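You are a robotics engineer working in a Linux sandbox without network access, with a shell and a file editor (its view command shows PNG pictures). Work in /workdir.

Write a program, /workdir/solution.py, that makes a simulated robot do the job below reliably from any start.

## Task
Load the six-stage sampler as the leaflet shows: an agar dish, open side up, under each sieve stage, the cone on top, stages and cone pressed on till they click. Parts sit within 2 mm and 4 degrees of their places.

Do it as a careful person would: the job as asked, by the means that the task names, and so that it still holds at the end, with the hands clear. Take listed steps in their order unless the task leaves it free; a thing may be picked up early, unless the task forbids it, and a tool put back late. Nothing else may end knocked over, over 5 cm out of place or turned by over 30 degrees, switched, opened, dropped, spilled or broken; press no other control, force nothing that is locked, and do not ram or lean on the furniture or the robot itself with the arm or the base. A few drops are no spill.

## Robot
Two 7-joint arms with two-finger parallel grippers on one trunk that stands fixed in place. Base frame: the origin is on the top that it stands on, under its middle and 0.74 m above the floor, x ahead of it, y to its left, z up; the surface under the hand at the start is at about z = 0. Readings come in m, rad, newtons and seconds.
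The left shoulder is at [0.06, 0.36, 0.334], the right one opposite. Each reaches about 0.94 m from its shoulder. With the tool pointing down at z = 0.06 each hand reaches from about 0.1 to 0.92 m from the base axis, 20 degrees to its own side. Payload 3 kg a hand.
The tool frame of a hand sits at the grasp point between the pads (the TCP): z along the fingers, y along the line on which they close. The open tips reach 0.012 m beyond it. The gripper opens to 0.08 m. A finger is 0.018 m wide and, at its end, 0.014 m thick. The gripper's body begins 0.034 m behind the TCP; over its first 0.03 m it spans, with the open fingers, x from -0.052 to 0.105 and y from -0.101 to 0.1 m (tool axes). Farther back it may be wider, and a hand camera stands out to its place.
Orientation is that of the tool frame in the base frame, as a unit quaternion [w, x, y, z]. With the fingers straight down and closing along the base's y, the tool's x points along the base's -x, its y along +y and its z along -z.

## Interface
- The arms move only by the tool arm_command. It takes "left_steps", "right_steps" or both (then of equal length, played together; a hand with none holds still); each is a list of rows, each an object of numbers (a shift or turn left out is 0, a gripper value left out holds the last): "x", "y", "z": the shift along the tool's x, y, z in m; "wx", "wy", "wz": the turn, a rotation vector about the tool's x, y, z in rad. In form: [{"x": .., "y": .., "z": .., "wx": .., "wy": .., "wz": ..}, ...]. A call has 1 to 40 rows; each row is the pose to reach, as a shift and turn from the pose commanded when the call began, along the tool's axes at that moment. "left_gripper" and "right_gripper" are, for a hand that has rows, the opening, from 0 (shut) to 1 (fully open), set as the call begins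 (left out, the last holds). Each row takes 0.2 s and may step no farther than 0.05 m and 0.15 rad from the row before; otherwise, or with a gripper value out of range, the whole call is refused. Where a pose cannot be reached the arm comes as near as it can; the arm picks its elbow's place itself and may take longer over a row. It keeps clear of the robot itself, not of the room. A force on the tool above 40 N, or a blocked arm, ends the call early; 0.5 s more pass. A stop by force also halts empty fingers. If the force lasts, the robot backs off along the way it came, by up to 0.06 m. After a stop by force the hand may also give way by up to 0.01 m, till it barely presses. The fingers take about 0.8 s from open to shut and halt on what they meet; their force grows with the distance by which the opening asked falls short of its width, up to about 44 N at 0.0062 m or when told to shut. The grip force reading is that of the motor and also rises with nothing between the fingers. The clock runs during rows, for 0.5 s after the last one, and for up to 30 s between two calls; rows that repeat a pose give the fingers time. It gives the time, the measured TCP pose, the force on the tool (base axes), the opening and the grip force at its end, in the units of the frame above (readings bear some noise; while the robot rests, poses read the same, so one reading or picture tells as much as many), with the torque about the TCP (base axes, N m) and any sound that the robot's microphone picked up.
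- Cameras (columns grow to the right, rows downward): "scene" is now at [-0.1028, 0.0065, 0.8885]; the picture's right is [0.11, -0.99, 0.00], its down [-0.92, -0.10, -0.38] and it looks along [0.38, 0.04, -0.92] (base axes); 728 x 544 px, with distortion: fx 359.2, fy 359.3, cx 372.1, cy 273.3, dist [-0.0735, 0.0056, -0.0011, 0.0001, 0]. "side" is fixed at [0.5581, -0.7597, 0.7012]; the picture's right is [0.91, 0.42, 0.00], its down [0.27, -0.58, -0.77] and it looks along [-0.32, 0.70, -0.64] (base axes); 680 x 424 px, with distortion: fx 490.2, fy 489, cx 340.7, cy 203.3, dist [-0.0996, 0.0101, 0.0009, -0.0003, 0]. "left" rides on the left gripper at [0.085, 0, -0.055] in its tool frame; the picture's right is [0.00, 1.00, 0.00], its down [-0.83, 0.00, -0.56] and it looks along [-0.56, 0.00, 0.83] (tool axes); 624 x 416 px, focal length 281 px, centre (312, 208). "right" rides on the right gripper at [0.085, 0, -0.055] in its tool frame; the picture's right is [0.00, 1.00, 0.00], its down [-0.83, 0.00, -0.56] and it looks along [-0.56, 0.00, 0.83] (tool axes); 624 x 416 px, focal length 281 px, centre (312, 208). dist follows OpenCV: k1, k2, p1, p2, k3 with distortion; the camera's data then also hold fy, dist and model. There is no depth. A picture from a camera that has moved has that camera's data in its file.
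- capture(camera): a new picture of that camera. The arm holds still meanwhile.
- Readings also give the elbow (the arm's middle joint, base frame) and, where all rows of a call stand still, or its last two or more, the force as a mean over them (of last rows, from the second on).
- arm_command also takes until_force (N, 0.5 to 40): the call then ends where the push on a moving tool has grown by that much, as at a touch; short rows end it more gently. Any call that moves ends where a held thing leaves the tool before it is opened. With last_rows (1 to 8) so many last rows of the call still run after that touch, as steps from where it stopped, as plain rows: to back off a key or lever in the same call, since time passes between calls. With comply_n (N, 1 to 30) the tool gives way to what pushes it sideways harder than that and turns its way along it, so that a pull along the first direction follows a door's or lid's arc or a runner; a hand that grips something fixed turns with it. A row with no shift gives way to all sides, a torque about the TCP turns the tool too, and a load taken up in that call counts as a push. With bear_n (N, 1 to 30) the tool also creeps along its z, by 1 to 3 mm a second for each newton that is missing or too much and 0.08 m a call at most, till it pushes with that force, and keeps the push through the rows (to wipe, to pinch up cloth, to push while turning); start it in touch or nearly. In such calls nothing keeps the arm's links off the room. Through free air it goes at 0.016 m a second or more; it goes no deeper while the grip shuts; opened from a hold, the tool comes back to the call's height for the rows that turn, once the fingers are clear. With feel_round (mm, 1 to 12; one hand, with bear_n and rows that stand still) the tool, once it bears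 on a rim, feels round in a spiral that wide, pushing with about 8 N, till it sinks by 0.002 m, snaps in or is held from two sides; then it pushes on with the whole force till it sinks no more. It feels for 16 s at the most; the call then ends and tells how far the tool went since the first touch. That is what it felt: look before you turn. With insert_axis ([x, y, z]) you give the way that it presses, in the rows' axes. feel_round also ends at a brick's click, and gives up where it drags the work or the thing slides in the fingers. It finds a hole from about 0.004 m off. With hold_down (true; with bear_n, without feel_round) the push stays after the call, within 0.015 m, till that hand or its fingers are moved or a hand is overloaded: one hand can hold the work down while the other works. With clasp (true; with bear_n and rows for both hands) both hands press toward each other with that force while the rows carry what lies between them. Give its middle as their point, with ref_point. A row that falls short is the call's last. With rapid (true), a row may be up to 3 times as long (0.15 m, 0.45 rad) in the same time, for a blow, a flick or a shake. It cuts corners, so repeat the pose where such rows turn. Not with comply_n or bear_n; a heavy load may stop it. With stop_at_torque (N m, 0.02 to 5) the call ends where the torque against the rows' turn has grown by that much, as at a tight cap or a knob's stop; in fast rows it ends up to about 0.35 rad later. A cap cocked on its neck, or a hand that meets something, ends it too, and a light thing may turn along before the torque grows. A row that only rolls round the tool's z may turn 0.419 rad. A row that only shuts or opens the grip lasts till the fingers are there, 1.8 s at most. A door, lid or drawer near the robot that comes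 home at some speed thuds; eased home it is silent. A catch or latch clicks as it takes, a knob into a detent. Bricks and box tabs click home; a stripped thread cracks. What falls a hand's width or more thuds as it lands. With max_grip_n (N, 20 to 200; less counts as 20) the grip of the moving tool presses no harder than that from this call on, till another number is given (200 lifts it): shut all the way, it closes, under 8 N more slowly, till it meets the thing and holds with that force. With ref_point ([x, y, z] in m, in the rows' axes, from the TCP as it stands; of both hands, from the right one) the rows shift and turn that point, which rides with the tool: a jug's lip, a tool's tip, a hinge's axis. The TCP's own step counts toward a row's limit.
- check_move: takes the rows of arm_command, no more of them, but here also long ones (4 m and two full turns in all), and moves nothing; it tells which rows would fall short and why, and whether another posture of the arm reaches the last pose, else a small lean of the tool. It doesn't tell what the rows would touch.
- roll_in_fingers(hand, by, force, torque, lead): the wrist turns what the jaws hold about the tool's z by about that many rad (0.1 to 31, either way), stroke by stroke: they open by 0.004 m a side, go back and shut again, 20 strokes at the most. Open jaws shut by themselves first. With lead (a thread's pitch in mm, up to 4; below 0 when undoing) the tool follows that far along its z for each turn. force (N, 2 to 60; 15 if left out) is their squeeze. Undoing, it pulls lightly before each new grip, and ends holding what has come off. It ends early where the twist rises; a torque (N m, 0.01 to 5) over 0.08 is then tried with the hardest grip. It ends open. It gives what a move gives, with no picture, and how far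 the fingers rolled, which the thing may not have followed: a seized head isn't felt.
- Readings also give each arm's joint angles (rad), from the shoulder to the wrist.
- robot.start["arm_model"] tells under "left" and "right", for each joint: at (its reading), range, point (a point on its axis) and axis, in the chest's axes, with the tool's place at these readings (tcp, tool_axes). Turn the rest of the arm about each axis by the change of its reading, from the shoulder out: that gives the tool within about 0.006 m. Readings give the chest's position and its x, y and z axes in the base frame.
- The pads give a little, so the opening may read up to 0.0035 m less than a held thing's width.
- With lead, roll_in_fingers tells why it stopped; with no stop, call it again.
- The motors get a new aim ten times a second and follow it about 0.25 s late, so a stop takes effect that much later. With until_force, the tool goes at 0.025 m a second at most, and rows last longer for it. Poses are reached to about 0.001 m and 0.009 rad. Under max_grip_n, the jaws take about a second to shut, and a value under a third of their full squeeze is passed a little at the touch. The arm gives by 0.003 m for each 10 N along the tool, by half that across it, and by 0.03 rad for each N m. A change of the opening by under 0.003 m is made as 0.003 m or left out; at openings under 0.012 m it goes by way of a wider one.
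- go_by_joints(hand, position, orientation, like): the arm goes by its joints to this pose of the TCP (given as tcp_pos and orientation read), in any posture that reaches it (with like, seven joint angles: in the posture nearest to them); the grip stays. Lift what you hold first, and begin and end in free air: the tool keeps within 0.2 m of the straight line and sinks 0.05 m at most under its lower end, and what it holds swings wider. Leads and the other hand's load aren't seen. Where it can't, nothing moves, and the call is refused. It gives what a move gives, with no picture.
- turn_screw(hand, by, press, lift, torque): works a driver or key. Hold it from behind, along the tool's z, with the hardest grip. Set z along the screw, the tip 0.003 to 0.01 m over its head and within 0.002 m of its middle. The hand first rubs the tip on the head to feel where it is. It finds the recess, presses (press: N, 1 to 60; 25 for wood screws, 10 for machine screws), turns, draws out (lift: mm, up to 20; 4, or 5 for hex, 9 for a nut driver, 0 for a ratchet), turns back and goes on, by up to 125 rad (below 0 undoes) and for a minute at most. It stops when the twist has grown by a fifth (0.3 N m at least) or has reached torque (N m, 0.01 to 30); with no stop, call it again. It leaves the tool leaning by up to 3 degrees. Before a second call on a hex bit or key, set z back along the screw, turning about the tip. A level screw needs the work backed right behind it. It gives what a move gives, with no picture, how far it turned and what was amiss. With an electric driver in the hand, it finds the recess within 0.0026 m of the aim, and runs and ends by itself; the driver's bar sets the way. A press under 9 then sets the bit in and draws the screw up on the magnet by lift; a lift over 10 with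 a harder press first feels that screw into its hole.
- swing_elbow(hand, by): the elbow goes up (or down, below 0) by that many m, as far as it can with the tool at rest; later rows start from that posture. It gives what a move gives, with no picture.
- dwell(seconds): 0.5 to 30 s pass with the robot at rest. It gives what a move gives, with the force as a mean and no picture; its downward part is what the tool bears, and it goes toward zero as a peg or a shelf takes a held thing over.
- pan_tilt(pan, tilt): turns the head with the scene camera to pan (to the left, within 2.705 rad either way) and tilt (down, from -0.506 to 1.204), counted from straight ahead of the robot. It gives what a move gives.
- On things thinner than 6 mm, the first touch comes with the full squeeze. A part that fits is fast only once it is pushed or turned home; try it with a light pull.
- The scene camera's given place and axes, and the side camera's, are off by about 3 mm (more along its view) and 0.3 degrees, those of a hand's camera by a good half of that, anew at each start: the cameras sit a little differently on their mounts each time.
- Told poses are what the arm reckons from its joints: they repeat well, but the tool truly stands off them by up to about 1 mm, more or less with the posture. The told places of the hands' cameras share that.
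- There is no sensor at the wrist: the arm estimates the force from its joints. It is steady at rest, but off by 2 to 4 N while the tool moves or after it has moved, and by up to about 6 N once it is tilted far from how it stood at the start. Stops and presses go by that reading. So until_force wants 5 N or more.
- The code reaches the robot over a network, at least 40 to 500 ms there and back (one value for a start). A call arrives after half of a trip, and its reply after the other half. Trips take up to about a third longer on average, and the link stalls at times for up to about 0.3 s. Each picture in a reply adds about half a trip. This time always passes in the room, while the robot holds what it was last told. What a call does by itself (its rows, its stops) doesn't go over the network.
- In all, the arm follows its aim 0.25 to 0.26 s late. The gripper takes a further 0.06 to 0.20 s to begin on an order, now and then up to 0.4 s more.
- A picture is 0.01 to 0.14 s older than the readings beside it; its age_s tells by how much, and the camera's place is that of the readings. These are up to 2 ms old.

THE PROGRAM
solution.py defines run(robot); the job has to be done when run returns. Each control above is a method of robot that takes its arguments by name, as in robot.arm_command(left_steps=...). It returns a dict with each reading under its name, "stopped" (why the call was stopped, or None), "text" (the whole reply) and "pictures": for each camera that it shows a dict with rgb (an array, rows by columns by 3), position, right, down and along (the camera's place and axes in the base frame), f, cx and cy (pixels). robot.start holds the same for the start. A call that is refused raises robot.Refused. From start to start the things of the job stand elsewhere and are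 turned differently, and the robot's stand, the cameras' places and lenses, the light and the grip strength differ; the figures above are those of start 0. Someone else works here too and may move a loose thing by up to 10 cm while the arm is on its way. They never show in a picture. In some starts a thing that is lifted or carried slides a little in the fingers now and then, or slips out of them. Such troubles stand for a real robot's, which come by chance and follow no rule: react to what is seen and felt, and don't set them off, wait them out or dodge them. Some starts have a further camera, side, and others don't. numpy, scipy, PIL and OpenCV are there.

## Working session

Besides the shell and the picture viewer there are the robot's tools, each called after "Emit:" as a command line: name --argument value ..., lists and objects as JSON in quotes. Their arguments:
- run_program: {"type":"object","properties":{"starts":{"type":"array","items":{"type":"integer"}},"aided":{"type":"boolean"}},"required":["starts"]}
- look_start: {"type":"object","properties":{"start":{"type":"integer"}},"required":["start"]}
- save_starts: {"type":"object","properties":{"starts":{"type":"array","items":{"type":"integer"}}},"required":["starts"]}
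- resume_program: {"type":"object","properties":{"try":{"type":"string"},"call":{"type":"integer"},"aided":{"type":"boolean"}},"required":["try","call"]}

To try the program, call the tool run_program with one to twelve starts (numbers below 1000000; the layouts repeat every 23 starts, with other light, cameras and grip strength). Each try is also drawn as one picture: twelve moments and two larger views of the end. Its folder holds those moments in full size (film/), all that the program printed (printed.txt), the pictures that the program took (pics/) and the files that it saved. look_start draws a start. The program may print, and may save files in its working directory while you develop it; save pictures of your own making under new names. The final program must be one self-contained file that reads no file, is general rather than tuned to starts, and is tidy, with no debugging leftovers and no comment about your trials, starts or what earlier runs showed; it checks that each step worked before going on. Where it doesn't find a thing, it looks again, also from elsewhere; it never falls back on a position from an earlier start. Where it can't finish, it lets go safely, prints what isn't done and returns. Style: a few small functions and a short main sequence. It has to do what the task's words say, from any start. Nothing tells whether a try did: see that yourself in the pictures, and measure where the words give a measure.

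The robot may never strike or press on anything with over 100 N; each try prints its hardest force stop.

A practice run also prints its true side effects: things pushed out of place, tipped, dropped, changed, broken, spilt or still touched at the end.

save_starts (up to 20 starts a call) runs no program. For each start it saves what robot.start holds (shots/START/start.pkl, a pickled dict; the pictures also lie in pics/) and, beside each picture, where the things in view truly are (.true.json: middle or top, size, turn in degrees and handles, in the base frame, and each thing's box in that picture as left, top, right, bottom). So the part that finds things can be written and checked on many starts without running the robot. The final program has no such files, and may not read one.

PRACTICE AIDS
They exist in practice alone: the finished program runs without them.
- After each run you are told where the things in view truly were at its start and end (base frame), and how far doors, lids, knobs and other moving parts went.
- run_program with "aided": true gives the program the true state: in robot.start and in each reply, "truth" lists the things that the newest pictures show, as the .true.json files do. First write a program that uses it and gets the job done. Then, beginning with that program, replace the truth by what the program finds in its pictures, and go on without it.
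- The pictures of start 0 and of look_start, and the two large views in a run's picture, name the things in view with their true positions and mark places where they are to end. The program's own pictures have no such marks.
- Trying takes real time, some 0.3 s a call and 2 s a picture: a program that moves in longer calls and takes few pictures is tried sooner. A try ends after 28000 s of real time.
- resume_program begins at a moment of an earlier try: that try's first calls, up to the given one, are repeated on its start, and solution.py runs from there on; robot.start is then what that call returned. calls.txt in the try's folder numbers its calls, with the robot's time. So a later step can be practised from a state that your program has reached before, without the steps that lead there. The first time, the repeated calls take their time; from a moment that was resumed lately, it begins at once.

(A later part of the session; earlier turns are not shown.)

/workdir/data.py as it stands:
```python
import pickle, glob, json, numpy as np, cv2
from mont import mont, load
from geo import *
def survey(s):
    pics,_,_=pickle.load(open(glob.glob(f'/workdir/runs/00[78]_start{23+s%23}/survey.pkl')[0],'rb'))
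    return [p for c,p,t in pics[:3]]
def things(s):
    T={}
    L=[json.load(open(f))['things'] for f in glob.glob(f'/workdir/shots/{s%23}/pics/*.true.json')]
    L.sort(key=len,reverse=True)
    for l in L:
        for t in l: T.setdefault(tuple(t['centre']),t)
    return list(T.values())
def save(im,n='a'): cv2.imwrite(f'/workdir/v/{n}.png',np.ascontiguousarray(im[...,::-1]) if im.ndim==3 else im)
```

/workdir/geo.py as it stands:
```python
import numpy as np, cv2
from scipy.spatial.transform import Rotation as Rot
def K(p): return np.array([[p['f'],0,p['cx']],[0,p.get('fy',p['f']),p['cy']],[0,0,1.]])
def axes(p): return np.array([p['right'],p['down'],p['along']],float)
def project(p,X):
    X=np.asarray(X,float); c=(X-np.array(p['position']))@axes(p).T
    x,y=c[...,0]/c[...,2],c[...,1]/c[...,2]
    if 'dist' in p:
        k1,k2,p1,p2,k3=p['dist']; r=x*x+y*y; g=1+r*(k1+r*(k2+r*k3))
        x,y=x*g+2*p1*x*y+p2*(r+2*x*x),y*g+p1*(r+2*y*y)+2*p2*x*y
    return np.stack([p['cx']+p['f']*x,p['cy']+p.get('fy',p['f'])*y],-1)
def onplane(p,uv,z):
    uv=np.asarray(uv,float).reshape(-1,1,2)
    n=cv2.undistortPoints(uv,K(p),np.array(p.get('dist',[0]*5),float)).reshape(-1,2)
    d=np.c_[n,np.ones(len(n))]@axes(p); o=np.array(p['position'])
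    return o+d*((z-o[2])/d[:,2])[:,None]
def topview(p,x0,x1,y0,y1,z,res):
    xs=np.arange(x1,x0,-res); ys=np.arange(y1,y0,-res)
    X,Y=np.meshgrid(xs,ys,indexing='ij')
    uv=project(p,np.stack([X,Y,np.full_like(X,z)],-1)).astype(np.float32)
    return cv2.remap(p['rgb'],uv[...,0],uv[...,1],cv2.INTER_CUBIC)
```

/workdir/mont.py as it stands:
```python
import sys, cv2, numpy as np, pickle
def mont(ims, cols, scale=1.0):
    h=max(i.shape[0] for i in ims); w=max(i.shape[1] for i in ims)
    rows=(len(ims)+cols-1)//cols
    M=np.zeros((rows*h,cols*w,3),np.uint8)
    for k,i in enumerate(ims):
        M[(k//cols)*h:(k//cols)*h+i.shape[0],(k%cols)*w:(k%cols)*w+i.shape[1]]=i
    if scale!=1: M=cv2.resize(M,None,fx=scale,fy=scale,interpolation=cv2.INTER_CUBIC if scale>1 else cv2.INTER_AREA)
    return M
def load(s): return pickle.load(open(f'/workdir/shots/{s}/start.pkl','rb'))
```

View /workdir/v/a.png

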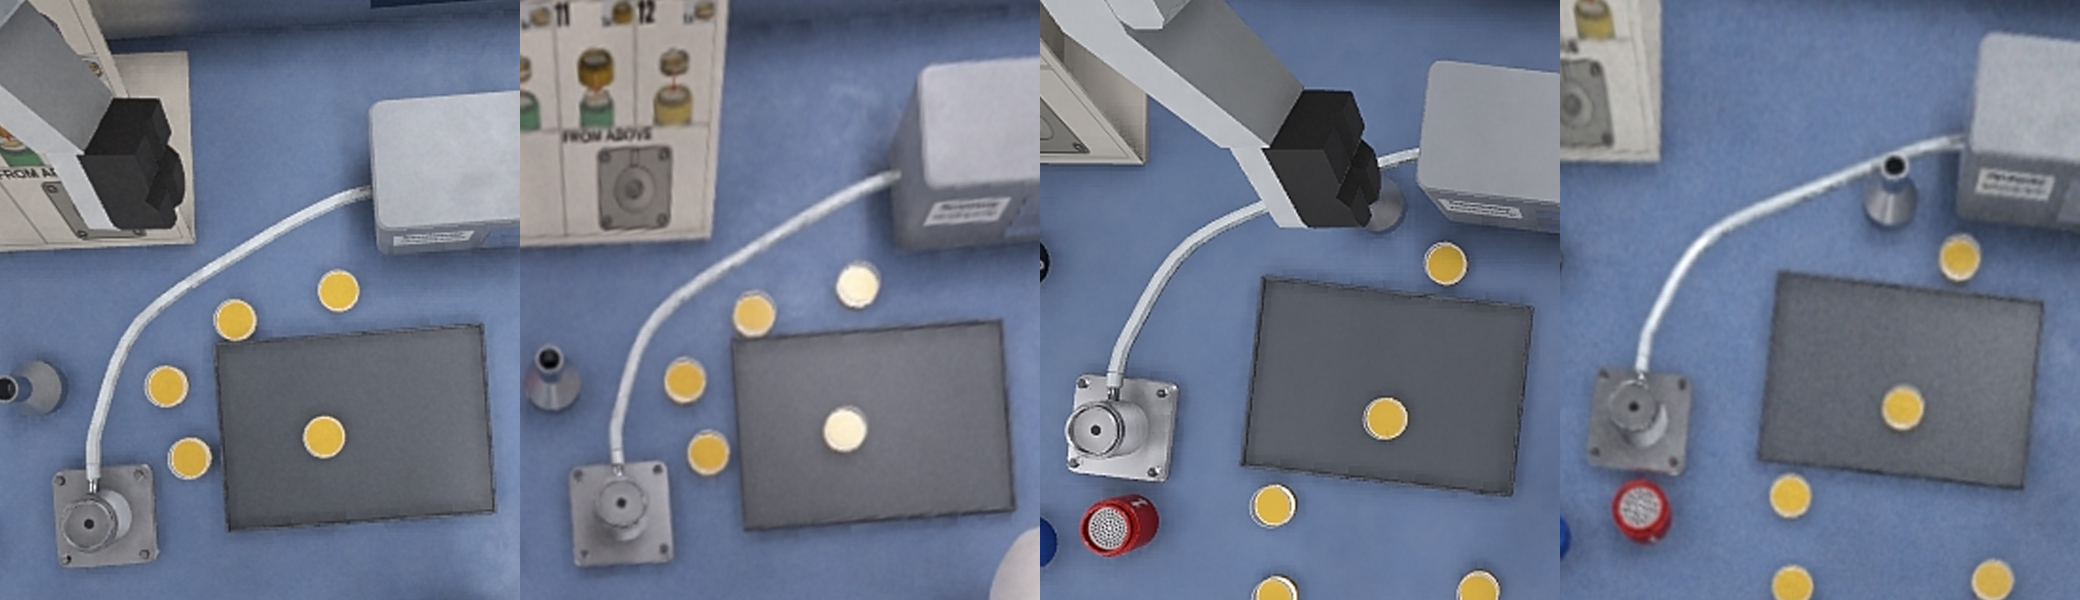

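```bash
cd /workdir && cat > t.py <<'E'
from data import *
np.set_printoptions(precision=2,suppress=True,linewidth=160)
names=['black','purple','blue','green','yellow','red']
def norm(p):
    im=p['rgb'].astype(np.float32)+1
    px=im[::4,::4].reshape(-1,3); bl=px[:,2]/px[:,0]
    m=(bl>1.3)&(px[:,1]>50)&(bl<2.3)
    t=np.median(px[m],0)
    return im/t*np.array([0.42,0.51,0.68],np.float32),t,m.mean()
rows=[];T=[]
P=np.array([t['centre'] for s in range(23) for t in things(s) if t['name'] not in('leaflet','dish tray')]); print(P.min(0),P.max(0),len(P))
for s in range(23):
    th=things(s); row=[]
    pics=survey(s)
    for p in pics:
        im,t,fr=norm(p); T.append([*t,t[2]/t[0],t[1]/t[0],fr]); p['rgb']=np.clip(im*255,0,255).astype(np.uint8)
    th=[t for t in th if t['name'] not in('leaflet','dish tray')]
    th.sort(key=lambda t:t['name'])
    for t in th:
        c=t['centre']; z={'sieve stage':0.025,'small agar dish':c[2],'inlet cone':0.05}[t['name']]
        for p in (pics[0] if c[1]>0.09 else pics[1],pics[2]):
            row.append(topview(p,c[0]-.04,c[0]+.04,c[1]-.04,c[1]+.04,z,0.00125)[:64,:64])
    rows.append(mont(row,26))
save(mont(rows,1))
T=np.array(T); print(T.min(0),np.median(T,0),T.max(0))
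E
python t.py
```

```text
[ 0.01 -0.46  0.01] [0.62 0.66 0.03] 298
[ 70.    85.   112.     1.36   1.1    0.19] [102.   121.   157.     1.52   1.18   0.45] [129.   148.   188.     1.75   1.26   0.55]
```

View /workdir/v/a.png

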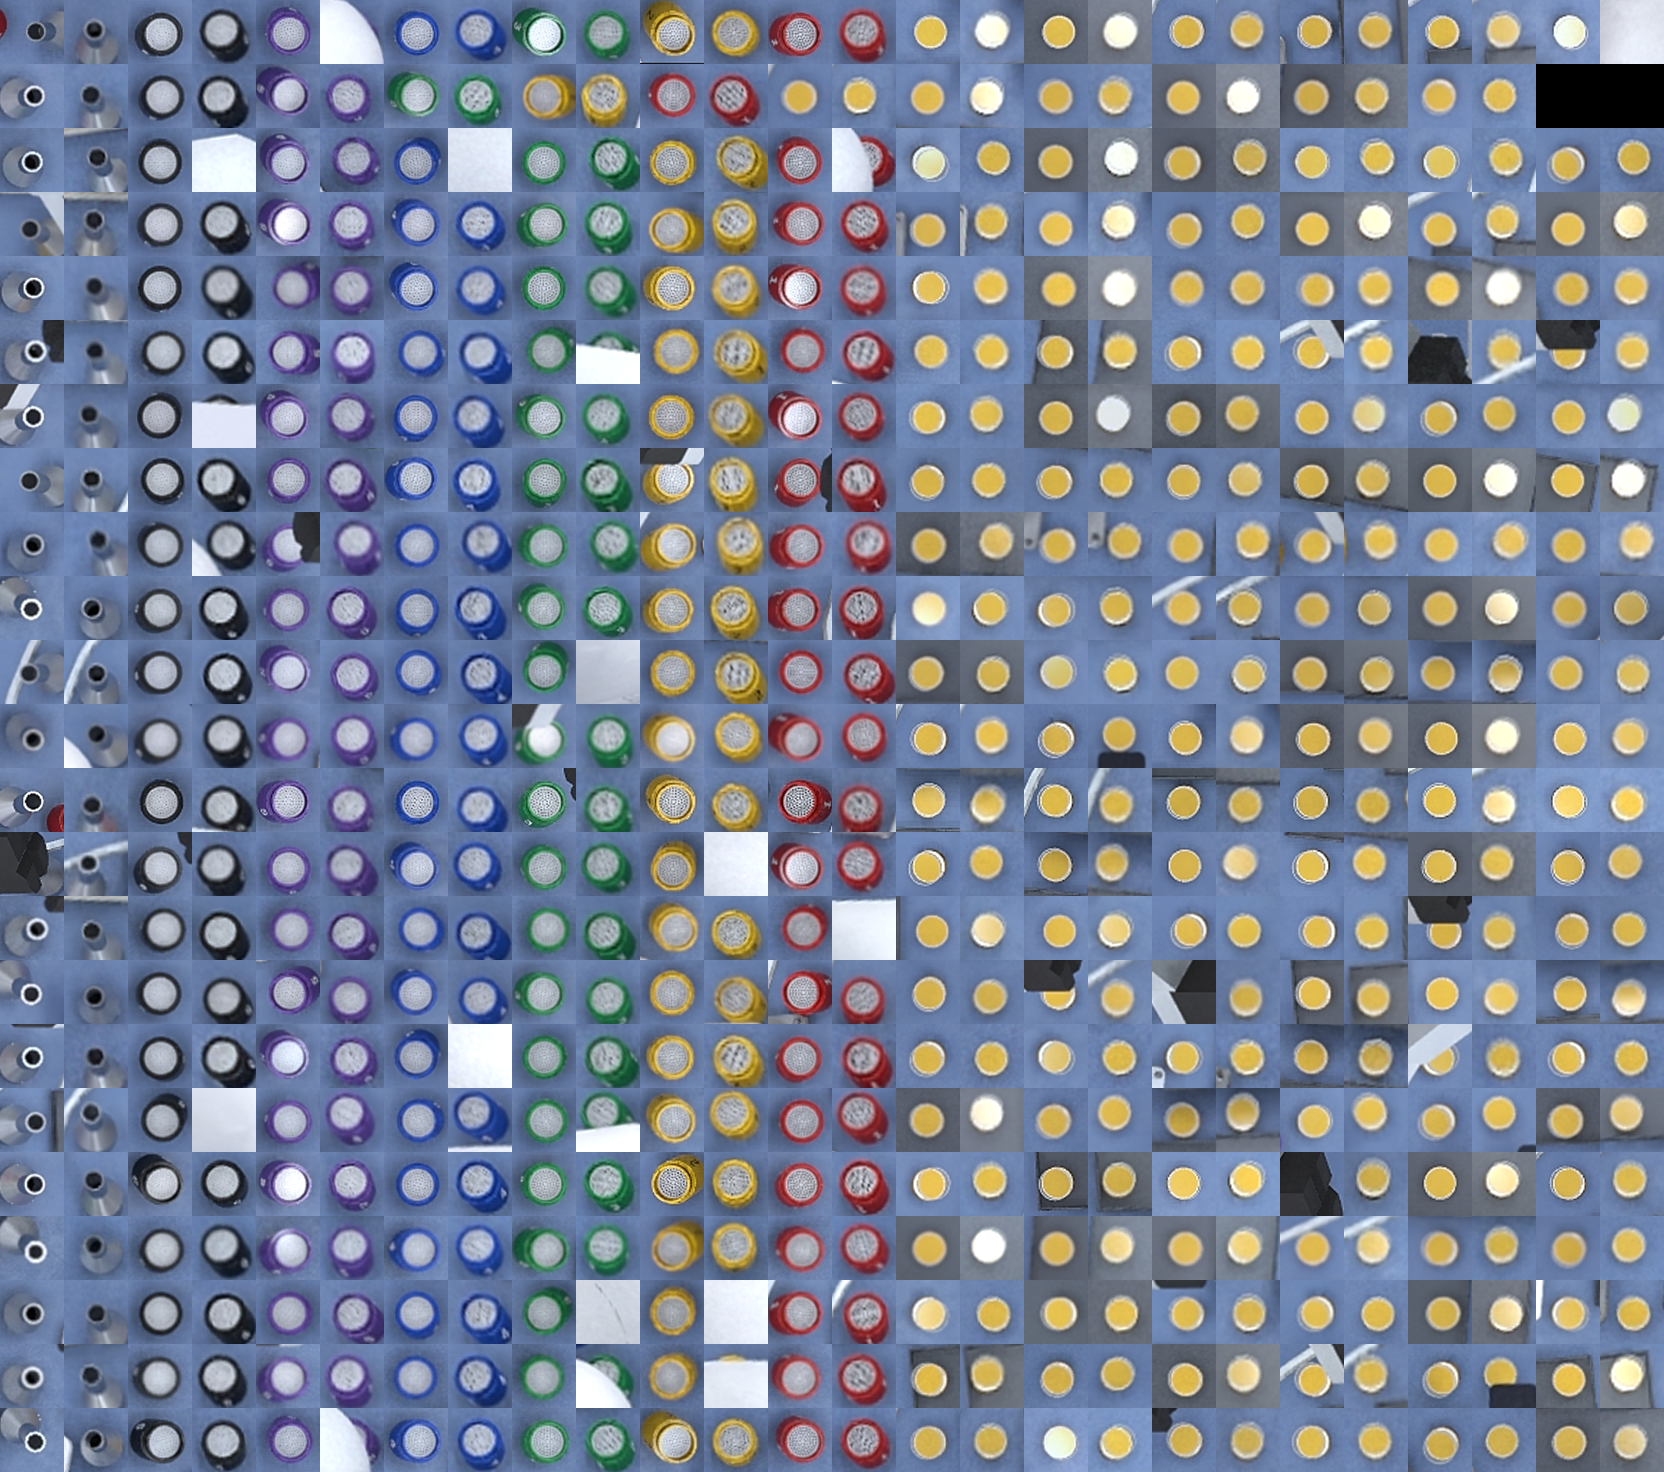

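```bash
cd /workdir && cat runs/004_start3/solution.py | tail -45 && cat > t.py <<'E'
from data import *
D=pickle.load(open('runs/004_start3/explore2.pkl','rb'))
print(type(D[0]),len(D[0]))
ims=[]
for k,d in enumerate(D):
    p=[x for x in d if isinstance(x,dict) and 'rgb' in x][0]
    im=p['rgb'][130:416,162:462].copy(); cv2.putText(im,str(k),(3,18),0,0.6,(255,255,0),2); ims.append(im)
save(mont(ims,7,0.95))
E
python t.py
```

```text
def run(robot):
    L = Arm(robot, 'left')
    pics = []
    def shot():
        rep = robot.capture(camera='left'); pics.append((rep['pictures']['left'], {k: v for k, v in rep.items() if k != 'pictures'}))
    bx, by = 0.3028, 0.0043
    L.go([0.35, 0.2, 0.3], down(0))
    seat = 0.034
    for (dx, dy), (sx, sy), off in (((0.328, -0.077), (0.399, 0.361), 0), ((0.482, -0.136), (0.216, 0.141), 0.0015)):
        L.go([dx, dy, 0.13], down(0), grip=0.8)
        L.go([dx, dy, 0.0185], down(0)); shot()
        L.go(L.p, grip=0, max_grip_n=20); shot()
        L.go([dx, dy, 0.13]); shot()
        L.go([bx, by, 0.13]); shot()
        L.go([bx + off, by, seat + 0.0185 + 0.02]); shot()
        for h in (0.007, 0.005, 0.003, 0.001, 0, -0.001, -0.002):
            L.go([bx + off, by, seat + 0.0185 + h])
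        shot()
        L.go(L.p, grip=0.7)
        L.go([bx, by, 0.14], grip=1.0); shot()
        L.go([sx, sy, 0.14])
        L.go([sx, sy, 0.016]); shot()
        L.go(L.p, grip=0, max_grip_n=200); shot()
        L.go([sx, sy, 0.14]); shot()
        L.go([bx, by, 0.14]); shot()
        L.go([bx, by, seat + 0.016 + 0.03]); shot()
        for h in (0.016, 0.013, 0.010, 0.007, 0.005, 0.004, 0.003, 0.002, 0.001, 0, -0.001, -0.002, -0.003, -0.004, -0.005, -0.006, -0.007, -0.008, 0):
            L.go([bx + off, by, seat + 0.016 + h])
        shot()
        L.go(L.p, grip=1.0)
        L.go([bx, by, 0.14]); shot()
        seat += 0.025
    cx, cy = 0.512, 0.045
    L.go([cx, cy, 0.14])
    L.go([cx, cy, 0.014]); shot()
    L.go(L.p, grip=0); shot()
    L.go([cx, cy, 0.14]); shot()
    L.go([bx, by, 0.14]); shot()
    for h in (0.016, 0.007, 0.005, 0.004, 0.003, 0.002, 0.001, 0, -0.001, -0.002, -0.003, -0.004, -0.005, -0.006, -0.007, -0.008, 0):
        L.go([bx, by, seat + 0.014 + h])
    shot()
    L.go(L.p, grip=1.0)
    L.go([bx, by, 0.2]); shot()
    pickle.dump(pics, open('explore2.pkl', 'wb'))
<class 'tuple'> 2
```

View /workdir/v/a.png

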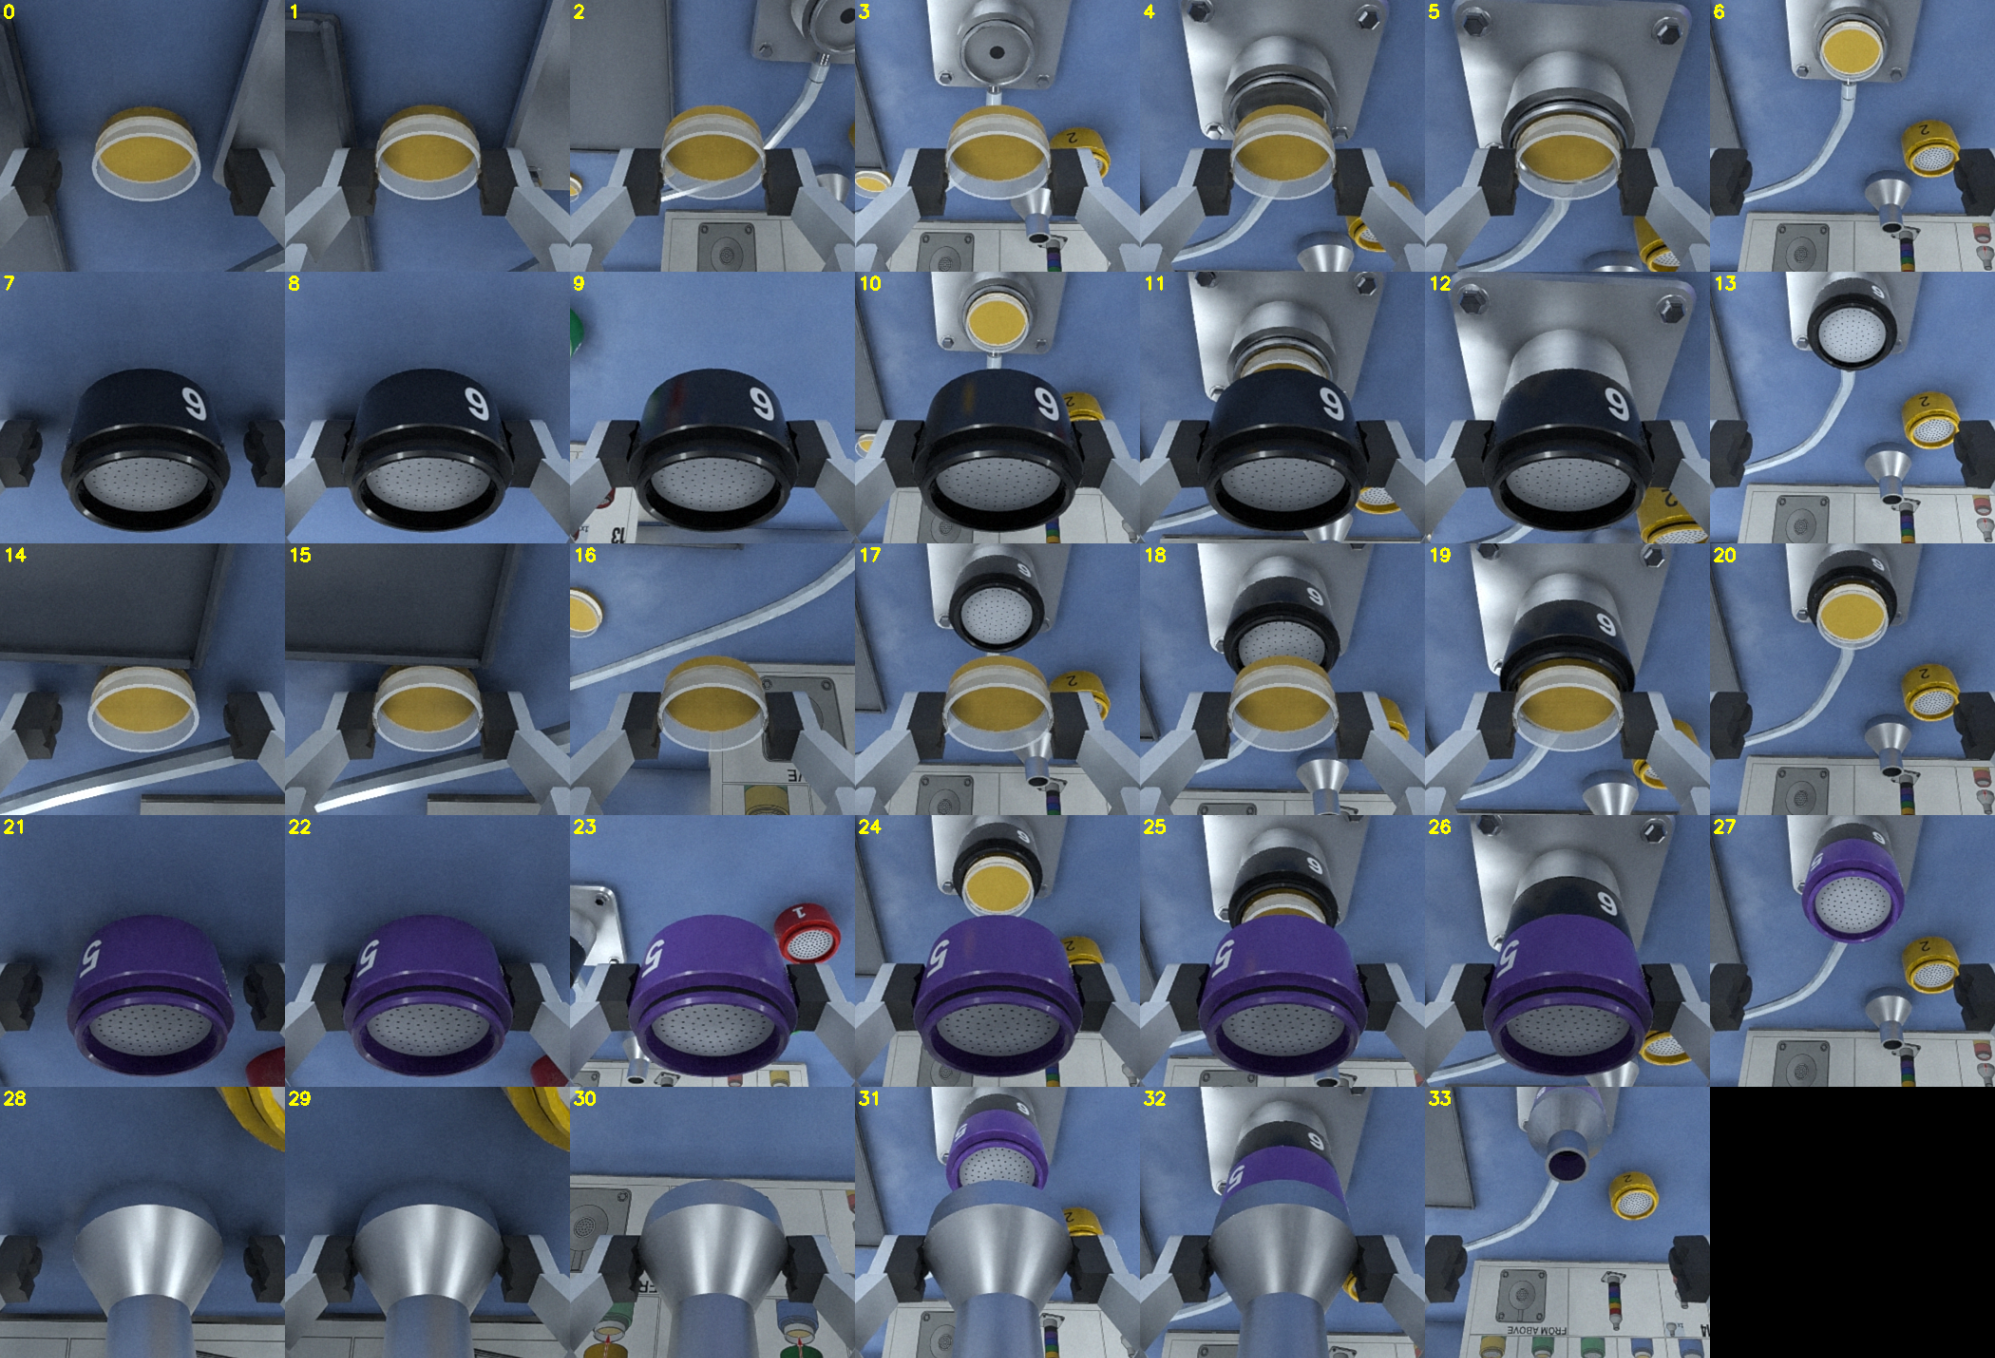

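```bash
cd /workdir && cat > p1.py <<'E'
from data import *
CELL=0.002
XS,YS=np.arange(-0.1,0.86,CELL),np.arange(-0.66,0.8,CELL)
GRID=np.stack(np.meshgrid(XS,YS,indexing='ij'),-1).astype(np.float32)
def balance(p):
    im=p['rgb'].astype(np.float32)+1
    r,g,b=im.reshape(-1,3)[::7].T
    m=(b>1.3*r)&(b<2.3*r)&(g>1.05*r)&(g>40)
    return im/np.median([r[m],g[m],b[m]],1)*np.float32([0.44,0.52,0.68])
def labels(im):
    h,s,v=cv2.split(cv2.cvtColor(cv2.GaussianBlur(im,(0,0),0.6),cv2.COLOR_RGB2HSV))
    hue=lambda c,w: np.abs((h-c+180)%360-180)<w
    return dict(table=hue(220,18)&(s>0.25)&(s<0.55)&(v>0.25), tray=(s<=0.25)&(v>0.25)&(v<0.6), pale=(s<=0.25)&(v>0.45), cream=hue(30,50)&(s>0.03)&(s<0.25)&(v>0.4),
      black=(v<0.27)&(s*v<0.12),purple=hue(268,25)&(s>0.35),blue=hue(222,18)&(s>=0.55),green=hue(140,35)&(s>0.3),yellow=hue(48,22)&(s>0.3),red=hue(356,18)&(s>0.4))
COL=dict(table=(150,170,220),tray=(90,90,90),pale=(255,255,255),cream=(255,200,170),black=(0,0,0),purple=(160,0,200),blue=(0,0,255),green=(0,200,0),yellow=(255,220,0),red=(255,0,0))
def paint(L):
    o=np.zeros(L['table'].shape+(3,),np.uint8)+np.uint8([0,120,120])
    for k,m in L.items(): o[m]=COL[k]
    return o
if __name__=='__main__':
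    ims=[]
    for s in (1,5,12,17):
        for p in survey(s): ims.append(paint(labels(balance(p)))[:500])
    save(mont(ims,3,0.75))
E
python p1.py
```

```text
(no output)
```

View /workdir/v/a.png

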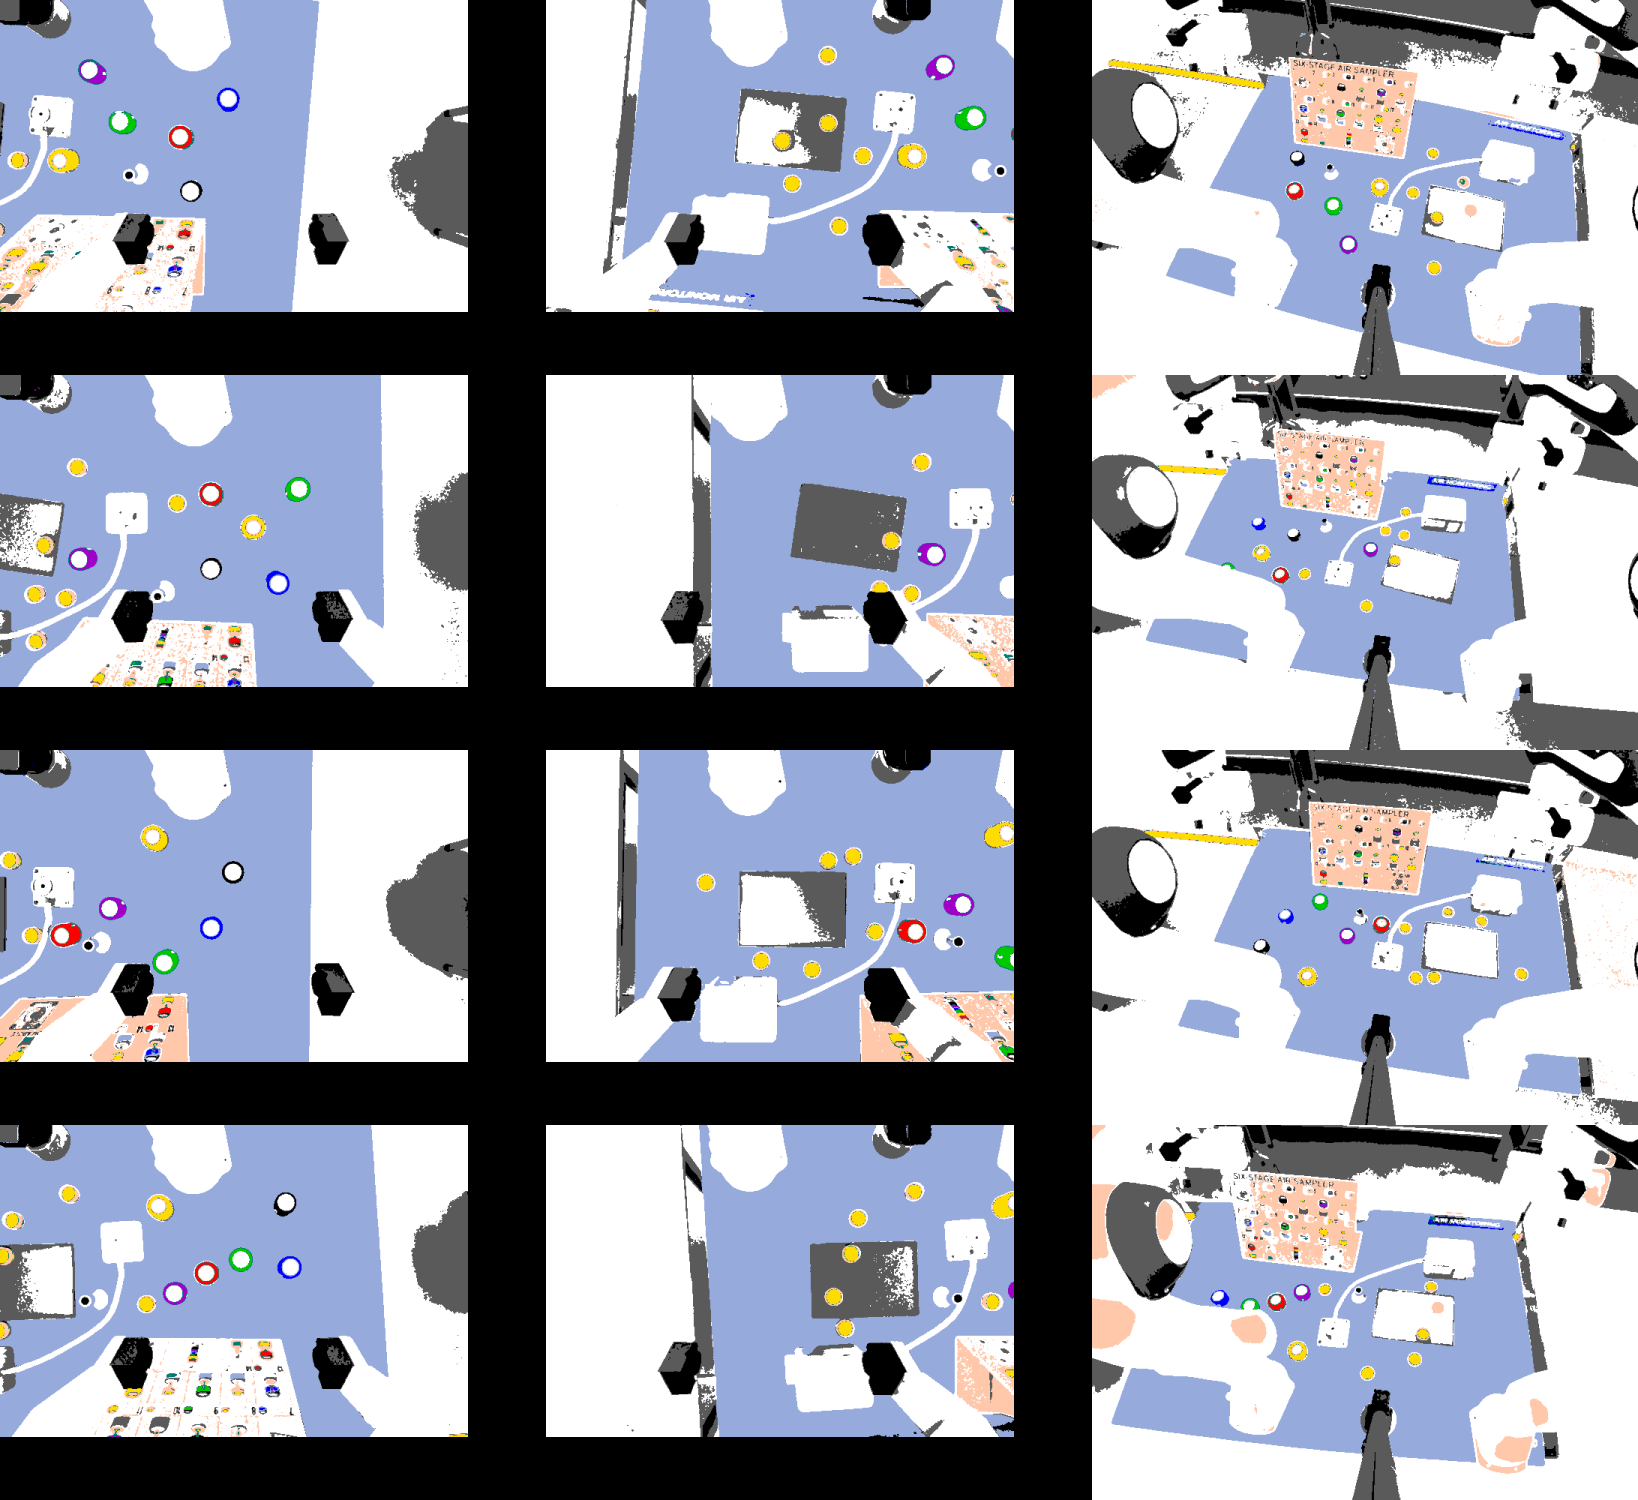

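```bash
cd /workdir && cat > t.py <<'E'
from p1 import *
from scipy.optimize import minimize
def samp(p,m,X,border=0):
    uv=project(p,X).astype(np.float32); sh=uv.shape[:-1]
    d=(np.asarray(X)-p['position'])@np.array(p['along']); n=np.linalg.norm(np.asarray(X)-p['position'],axis=-1)
    uv[d<0.45*n]=-10
    uv=uv.reshape(-1,sh[-1],2)
    return cv2.remap(m,uv[...,0],uv[...,1],cv2.INTER_LINEAR,borderValue=border).reshape(sh)
def at(z): return np.dstack([GRID,np.full(GRID.shape[:2],z)])
out={}
ref=None; ims=[]
for s in range(23):
    P=survey(s); M=[labels(balance(p))['table'].astype(np.float32) for p in P]
    bare=np.max([samp(p,m,at(0.006)) for p,m in zip(P,M)],0)
    k=np.zeros((71,71),np.float32); k[5:66,5:66]=1; k[10:61,10:61]=-0.45
    r=cv2.filter2D(bare,-1,k); i,j=np.unravel_index(r.argmax(),r.shape); c=GRID[i,j].astype(float)
    U,V=np.meshgrid(np.arange(-.08,.3,.002),np.arange(-.2,.08,.002),indexing='ij')
    def loc(v):
        x=v[0]+np.cos(v[2])*U-np.sin(v[2])*V; y=v[1]+np.sin(v[2])*U+np.cos(v[2])*V
        return cv2.remap(bare,((y-YS[0])/CELL).astype(np.float32),((x-XS[0])/CELL).astype(np.float32),cv2.INTER_LINEAR)
    out[s]=[bare,np.r_[c,0]]
    sq=((np.maximum(abs(U),abs(V))>.05)*2.-1)*(np.maximum(abs(U),abs(V))<.06)
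    v=minimize(lambda v:-(loc(v)*sq).sum(),np.r_[c,0],method='Nelder-Mead',options=dict(initial_simplex=np.r_[c,0]+np.r_[np.zeros((1,3)),np.diag([.003,.003,.1])])).x
    out[s][1]=v
for it in range(4):
    A=[]
    for s in range(23):
        bare=out[s][0]; A.append(loc(out[s][1]))
    ref=np.median(A,0)-0.5
    for s in range(23):
        bare=out[s][0]; c=out[s][1]
        out[s][1]=minimize(lambda v:((loc(v)-.5-ref)**2*cv2.dilate((ref<0.2).astype(np.uint8),np.ones((7,7)))).sum(),c,method='Nelder-Mead',options=dict(initial_simplex=c+np.r_[np.zeros((1,3)),np.diag([.002,.002,.03])])).x
B={s:out[s][1] for s in out}; pickle.dump(B,open('bases.pkl','wb'))
print(' | '.join(f'{s}: {v[0]:.3f} {v[1]:.3f} {np.degrees(v[2]):.0f} dL={np.hypot(v[0]-.06,v[1]-.36):.2f}' for s,v in B.items()))
u,w,z=np.meshgrid(np.arange(-.07,.48,.003),np.arange(-.52,.07,.003),np.arange(0,.15,.003),indexing='ij')
acc=np.zeros(u.shape);n=0
for s in range(0,23):
    v=B[s]; X=np.stack([v[0]+np.cos(v[2])*u-np.sin(v[2])*w,v[1]+np.sin(v[2])*u+np.cos(v[2])*w,z],-1).reshape(u.shape[0],-1,3)
    for p in survey(s)+[load(s)['pictures'][c] for c in ('side','right','left')]:
        acc+=samp(p,labels(balance(p))['table'].astype(np.float32),X).reshape(u.shape); n+=1
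np.save('acc.npy',acc/n)
E
time python t.py; cat > t2.py <<'E'
from data import *
a=np.load('acc.npy')
ims=[]
for k in (0,2,4,6,8,10,12,14,16,18,22,26,30,34,38):
    im=cv2.resize(np.clip(255-a[::-1,::-1,k]*1200,0,255).astype(np.uint8),None,fx=2,fy=2); im=cv2.cvtColor(im,cv2.COLOR_GRAY2RGB); cv2.putText(im,str(3*k),(3,18),0,0.6,(255,255,0),2); ims.append(im)
save(mont(ims,5))
E
python t2.py
```

```text
0: 0.226 -0.002 4 dL=0.40 | 1: 0.250 0.008 -5 dL=0.40 | 2: 0.250 0.166 6 dL=0.27 | 3: 0.305 0.006 -4 dL=0.43 | 4: 0.302 0.016 1 dL=0.42 | 5: 0.305 0.193 0 dL=0.30 | 6: 0.286 0.121 -1 dL=0.33 | 7: 0.317 0.068 -7 dL=0.39 | 8: 0.294 0.050 -5 dL=0.39 | 9: 0.271 0.057 -2 dL=0.37 | 10: 0.243 0.127 0 dL=0.30 | 11: 0.304 0.080 -3 dL=0.37 | 12: 0.301 0.011 -1 dL=0.42 | 13: 0.314 0.187 -6 dL=0.31 | 14: 0.278 0.163 1 dL=0.29 | 15: 0.268 0.105 4 dL=0.33 | 16: 0.290 0.211 -6 dL=0.27 | 17: 0.262 0.184 7 dL=0.27 | 18: 0.285 0.050 4 dL=0.38 | 19: 0.259 -0.014 -2 dL=0.42 | 20: 0.283 0.207 -4 dL=0.27 | 21: 0.293 0.132 6 dL=0.33 | 22: 0.187 0.024 2 dL=0.36
real	0m29.088s
user	0m24.912s
sys	0m5.047s
```

View /workdir/v/a.png

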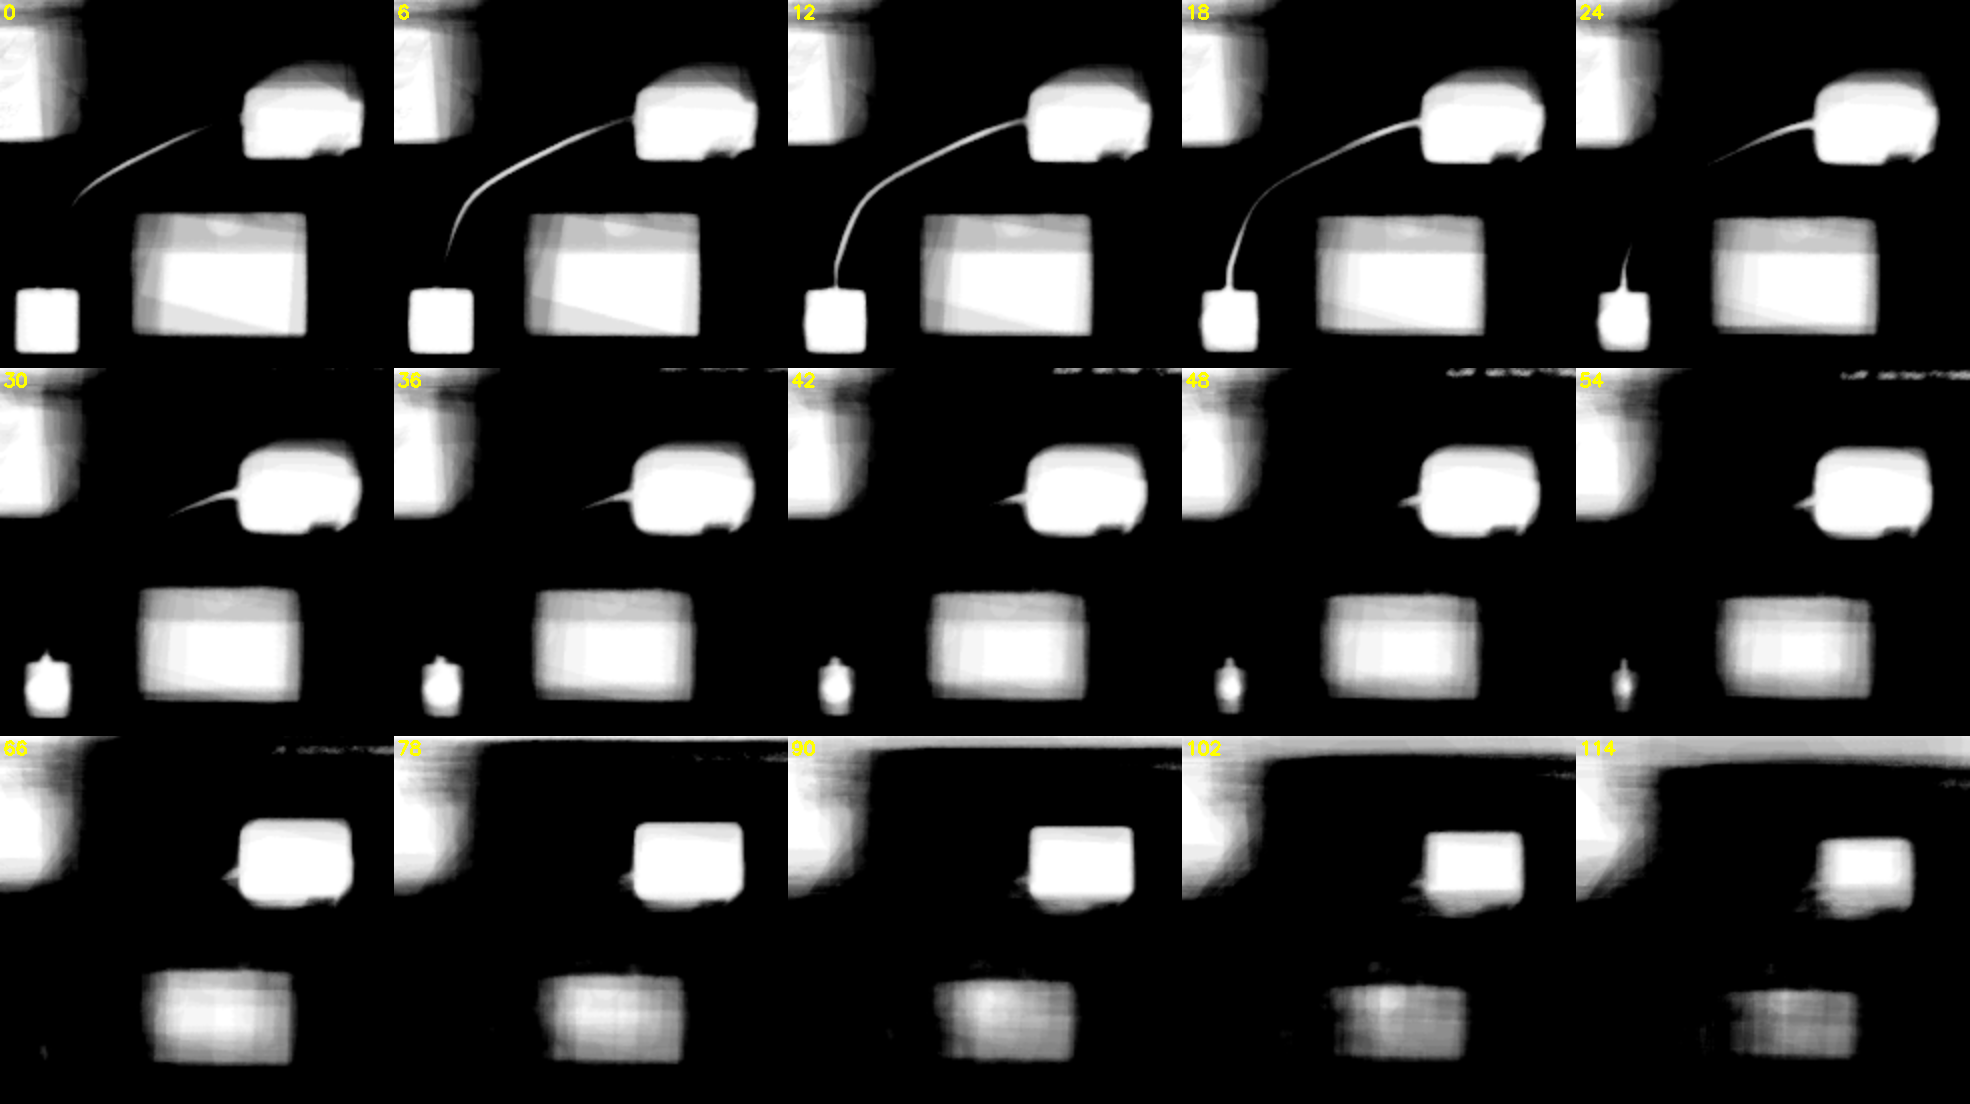

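```bash
cd /workdir && cat > t2.py <<'E'
from data import *
from scipy.ndimage import gaussian_filter
a=np.load('acc.npy'); g=gaussian_filter(a,0.8)
u,w,z=np.arange(-.07,.48,.003),np.arange(-.52,.07,.003),np.arange(0,.15,.003)
for uu in (.06,.08,.1,.13,.16,.18):
    i=np.abs(u-uu).argmin(); s=g[i][:,:14].copy(); s[w<-.09]=1; j,k=np.unravel_index(s.argmin(),s.shape); print(round(u[i],3),round(w[j],3),round(z[k],3),round(a[i,j,k],3), (a[i,:,k][w>-.09]<0.3).sum()*3)
for ww in (-.06,-.09,-.13,-.17,-.21,-.24,-.26,-.275):
    j=np.abs(w-ww).argmin(); s=g[:,j][:,:14].copy(); s[(u<.17)|(u>.26-ww*.3)]=1; i,k=np.unravel_index(s.argmin(),s.shape); print(round(u[i],3),round(w[j],3),round(z[k],3),round(a[i,j,k],3))
for k in (0,2,10,20,24,26,28,30,32):
    m=(a[:,:,k]<0.12)&(u>.2)[:,None]&(u<.44)[:,None]&(w<-.28)[None]
    print(3*k,u[m.sum(1)>25][[0,-1]].round(3),w[m.sum(0)>15][[0,-1]].round(3))
B=pickle.load(open('bases.pkl','rb'))
for s in range(23):
    v=B[s]; R=Rot.from_euler('z',v[2])
    print(s,[(t['name'][:4],R.inv().apply(np.array(t['centre'])-[*v[:2],0])[:2].round(3).tolist(),round(t['yaw']+90-np.degrees(v[2]))) for t in things(s) if t['name'] in('leaflet','dish tray')])
ims=[load(s)['pictures']['side']['rgb'] for s in (0,5)]
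save(mont(ims,2,1.4))
E
python t2.py
```

```text
0.059 -0.001 0.021 0.028 18
0.08 -0.004 0.018 0.032 15
0.101 -0.01 0.015 0.038 15
0.131 -0.019 0.012 0.033 15
0.161 -0.034 0.009 0.046 15
0.179 -0.043 0.009 0.044 18
0.197 -0.061 0.009 0.043
0.218 -0.091 0.006 0.032
0.239 -0.13 0.006 0.022
0.257 -0.169 0.009 0.029
0.275 -0.211 0.012 0.035
0.284 -0.241 0.021 0.027
0.29 -0.259 0.024 0.023
0.293 -0.274 0.027 0.024
0 [0.245 0.359] [-0.472 -0.298]
6 [0.242 0.356] [-0.469 -0.295]
30 [0.236 0.359] [-0.466 -0.289]
60 [0.233 0.356] [-0.457 -0.289]
72 [0.23 0.35] [-0.454 -0.292]
78 [0.233 0.35 ] [-0.454 -0.292]
84 [0.233 0.347] [-0.451 -0.292]
90 [0.23  0.344] [-0.448 -0.295]
96 [0.23  0.338] [-0.445 -0.295]
0 [('leaf', [0.366, 0.099], -2), ('dish', [0.068, -0.255], 0)]
1 [('leaf', [0.33, 0.201], 4), ('dish', [0.069, -0.259], 0)]
2 [('leaf', [0.356, 0.143], 2)]
3 [('leaf', [0.362, 0.088], 2)]
4 [('leaf', [0.341, 0.22], 1), ('dish', [0.094, -0.291], -14)]
5 [('leaf', [0.364, 0.1], -2), ('dish', [0.045, -0.304], -8)]
6 [('leaf', [0.362, 0.121], -1)]
7 [('leaf', [0.364, 0.182], -3), ('dish', [0.079, -0.235], -4)]
8 [('leaf', [0.361, 0.104], -4), ('dish', [0.067, -0.254], -1)]
9 [('leaf', [0.36, 0.096], 2)]
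10 [('leaf', [0.36, 0.197], -2)]
11 [('leaf', [0.34, 0.106], 7), ('dish', [0.07, -0.256], 0)]
12 [('leaf', [0.368, 0.129], 2), ('dish', [0.07, -0.258], 0)]
13 [('dish', [0.07, -0.26], -1), ('leaf', [0.34, 0.221], 5)]
14 [('leaf', [0.359, 0.191], -2)]
15 [('leaf', [0.345, 0.147], 1)]
16 [('leaf', [0.329, 0.223], 4), ('dish', [0.071, -0.258], 0)]
17 [('leaf', [0.35, 0.143], -7), ('dish', [0.061, -0.266], -5)]
18 [('leaf', [0.361, 0.158], -2), ('dish', [0.011, -0.255], -1)]
19 [('leaf', [0.339, 0.146], -1)]
20 [('leaf', [0.362, 0.126], 0), ('dish', [0.069, -0.254], -1)]
21 [('dish', [0.069, -0.259], 0), ('leaf', [0.354, 0.165], 4)]
22 [('leaf', [0.363, 0.151], 4), ('dish', [0.071, -0.256], 1)]
```

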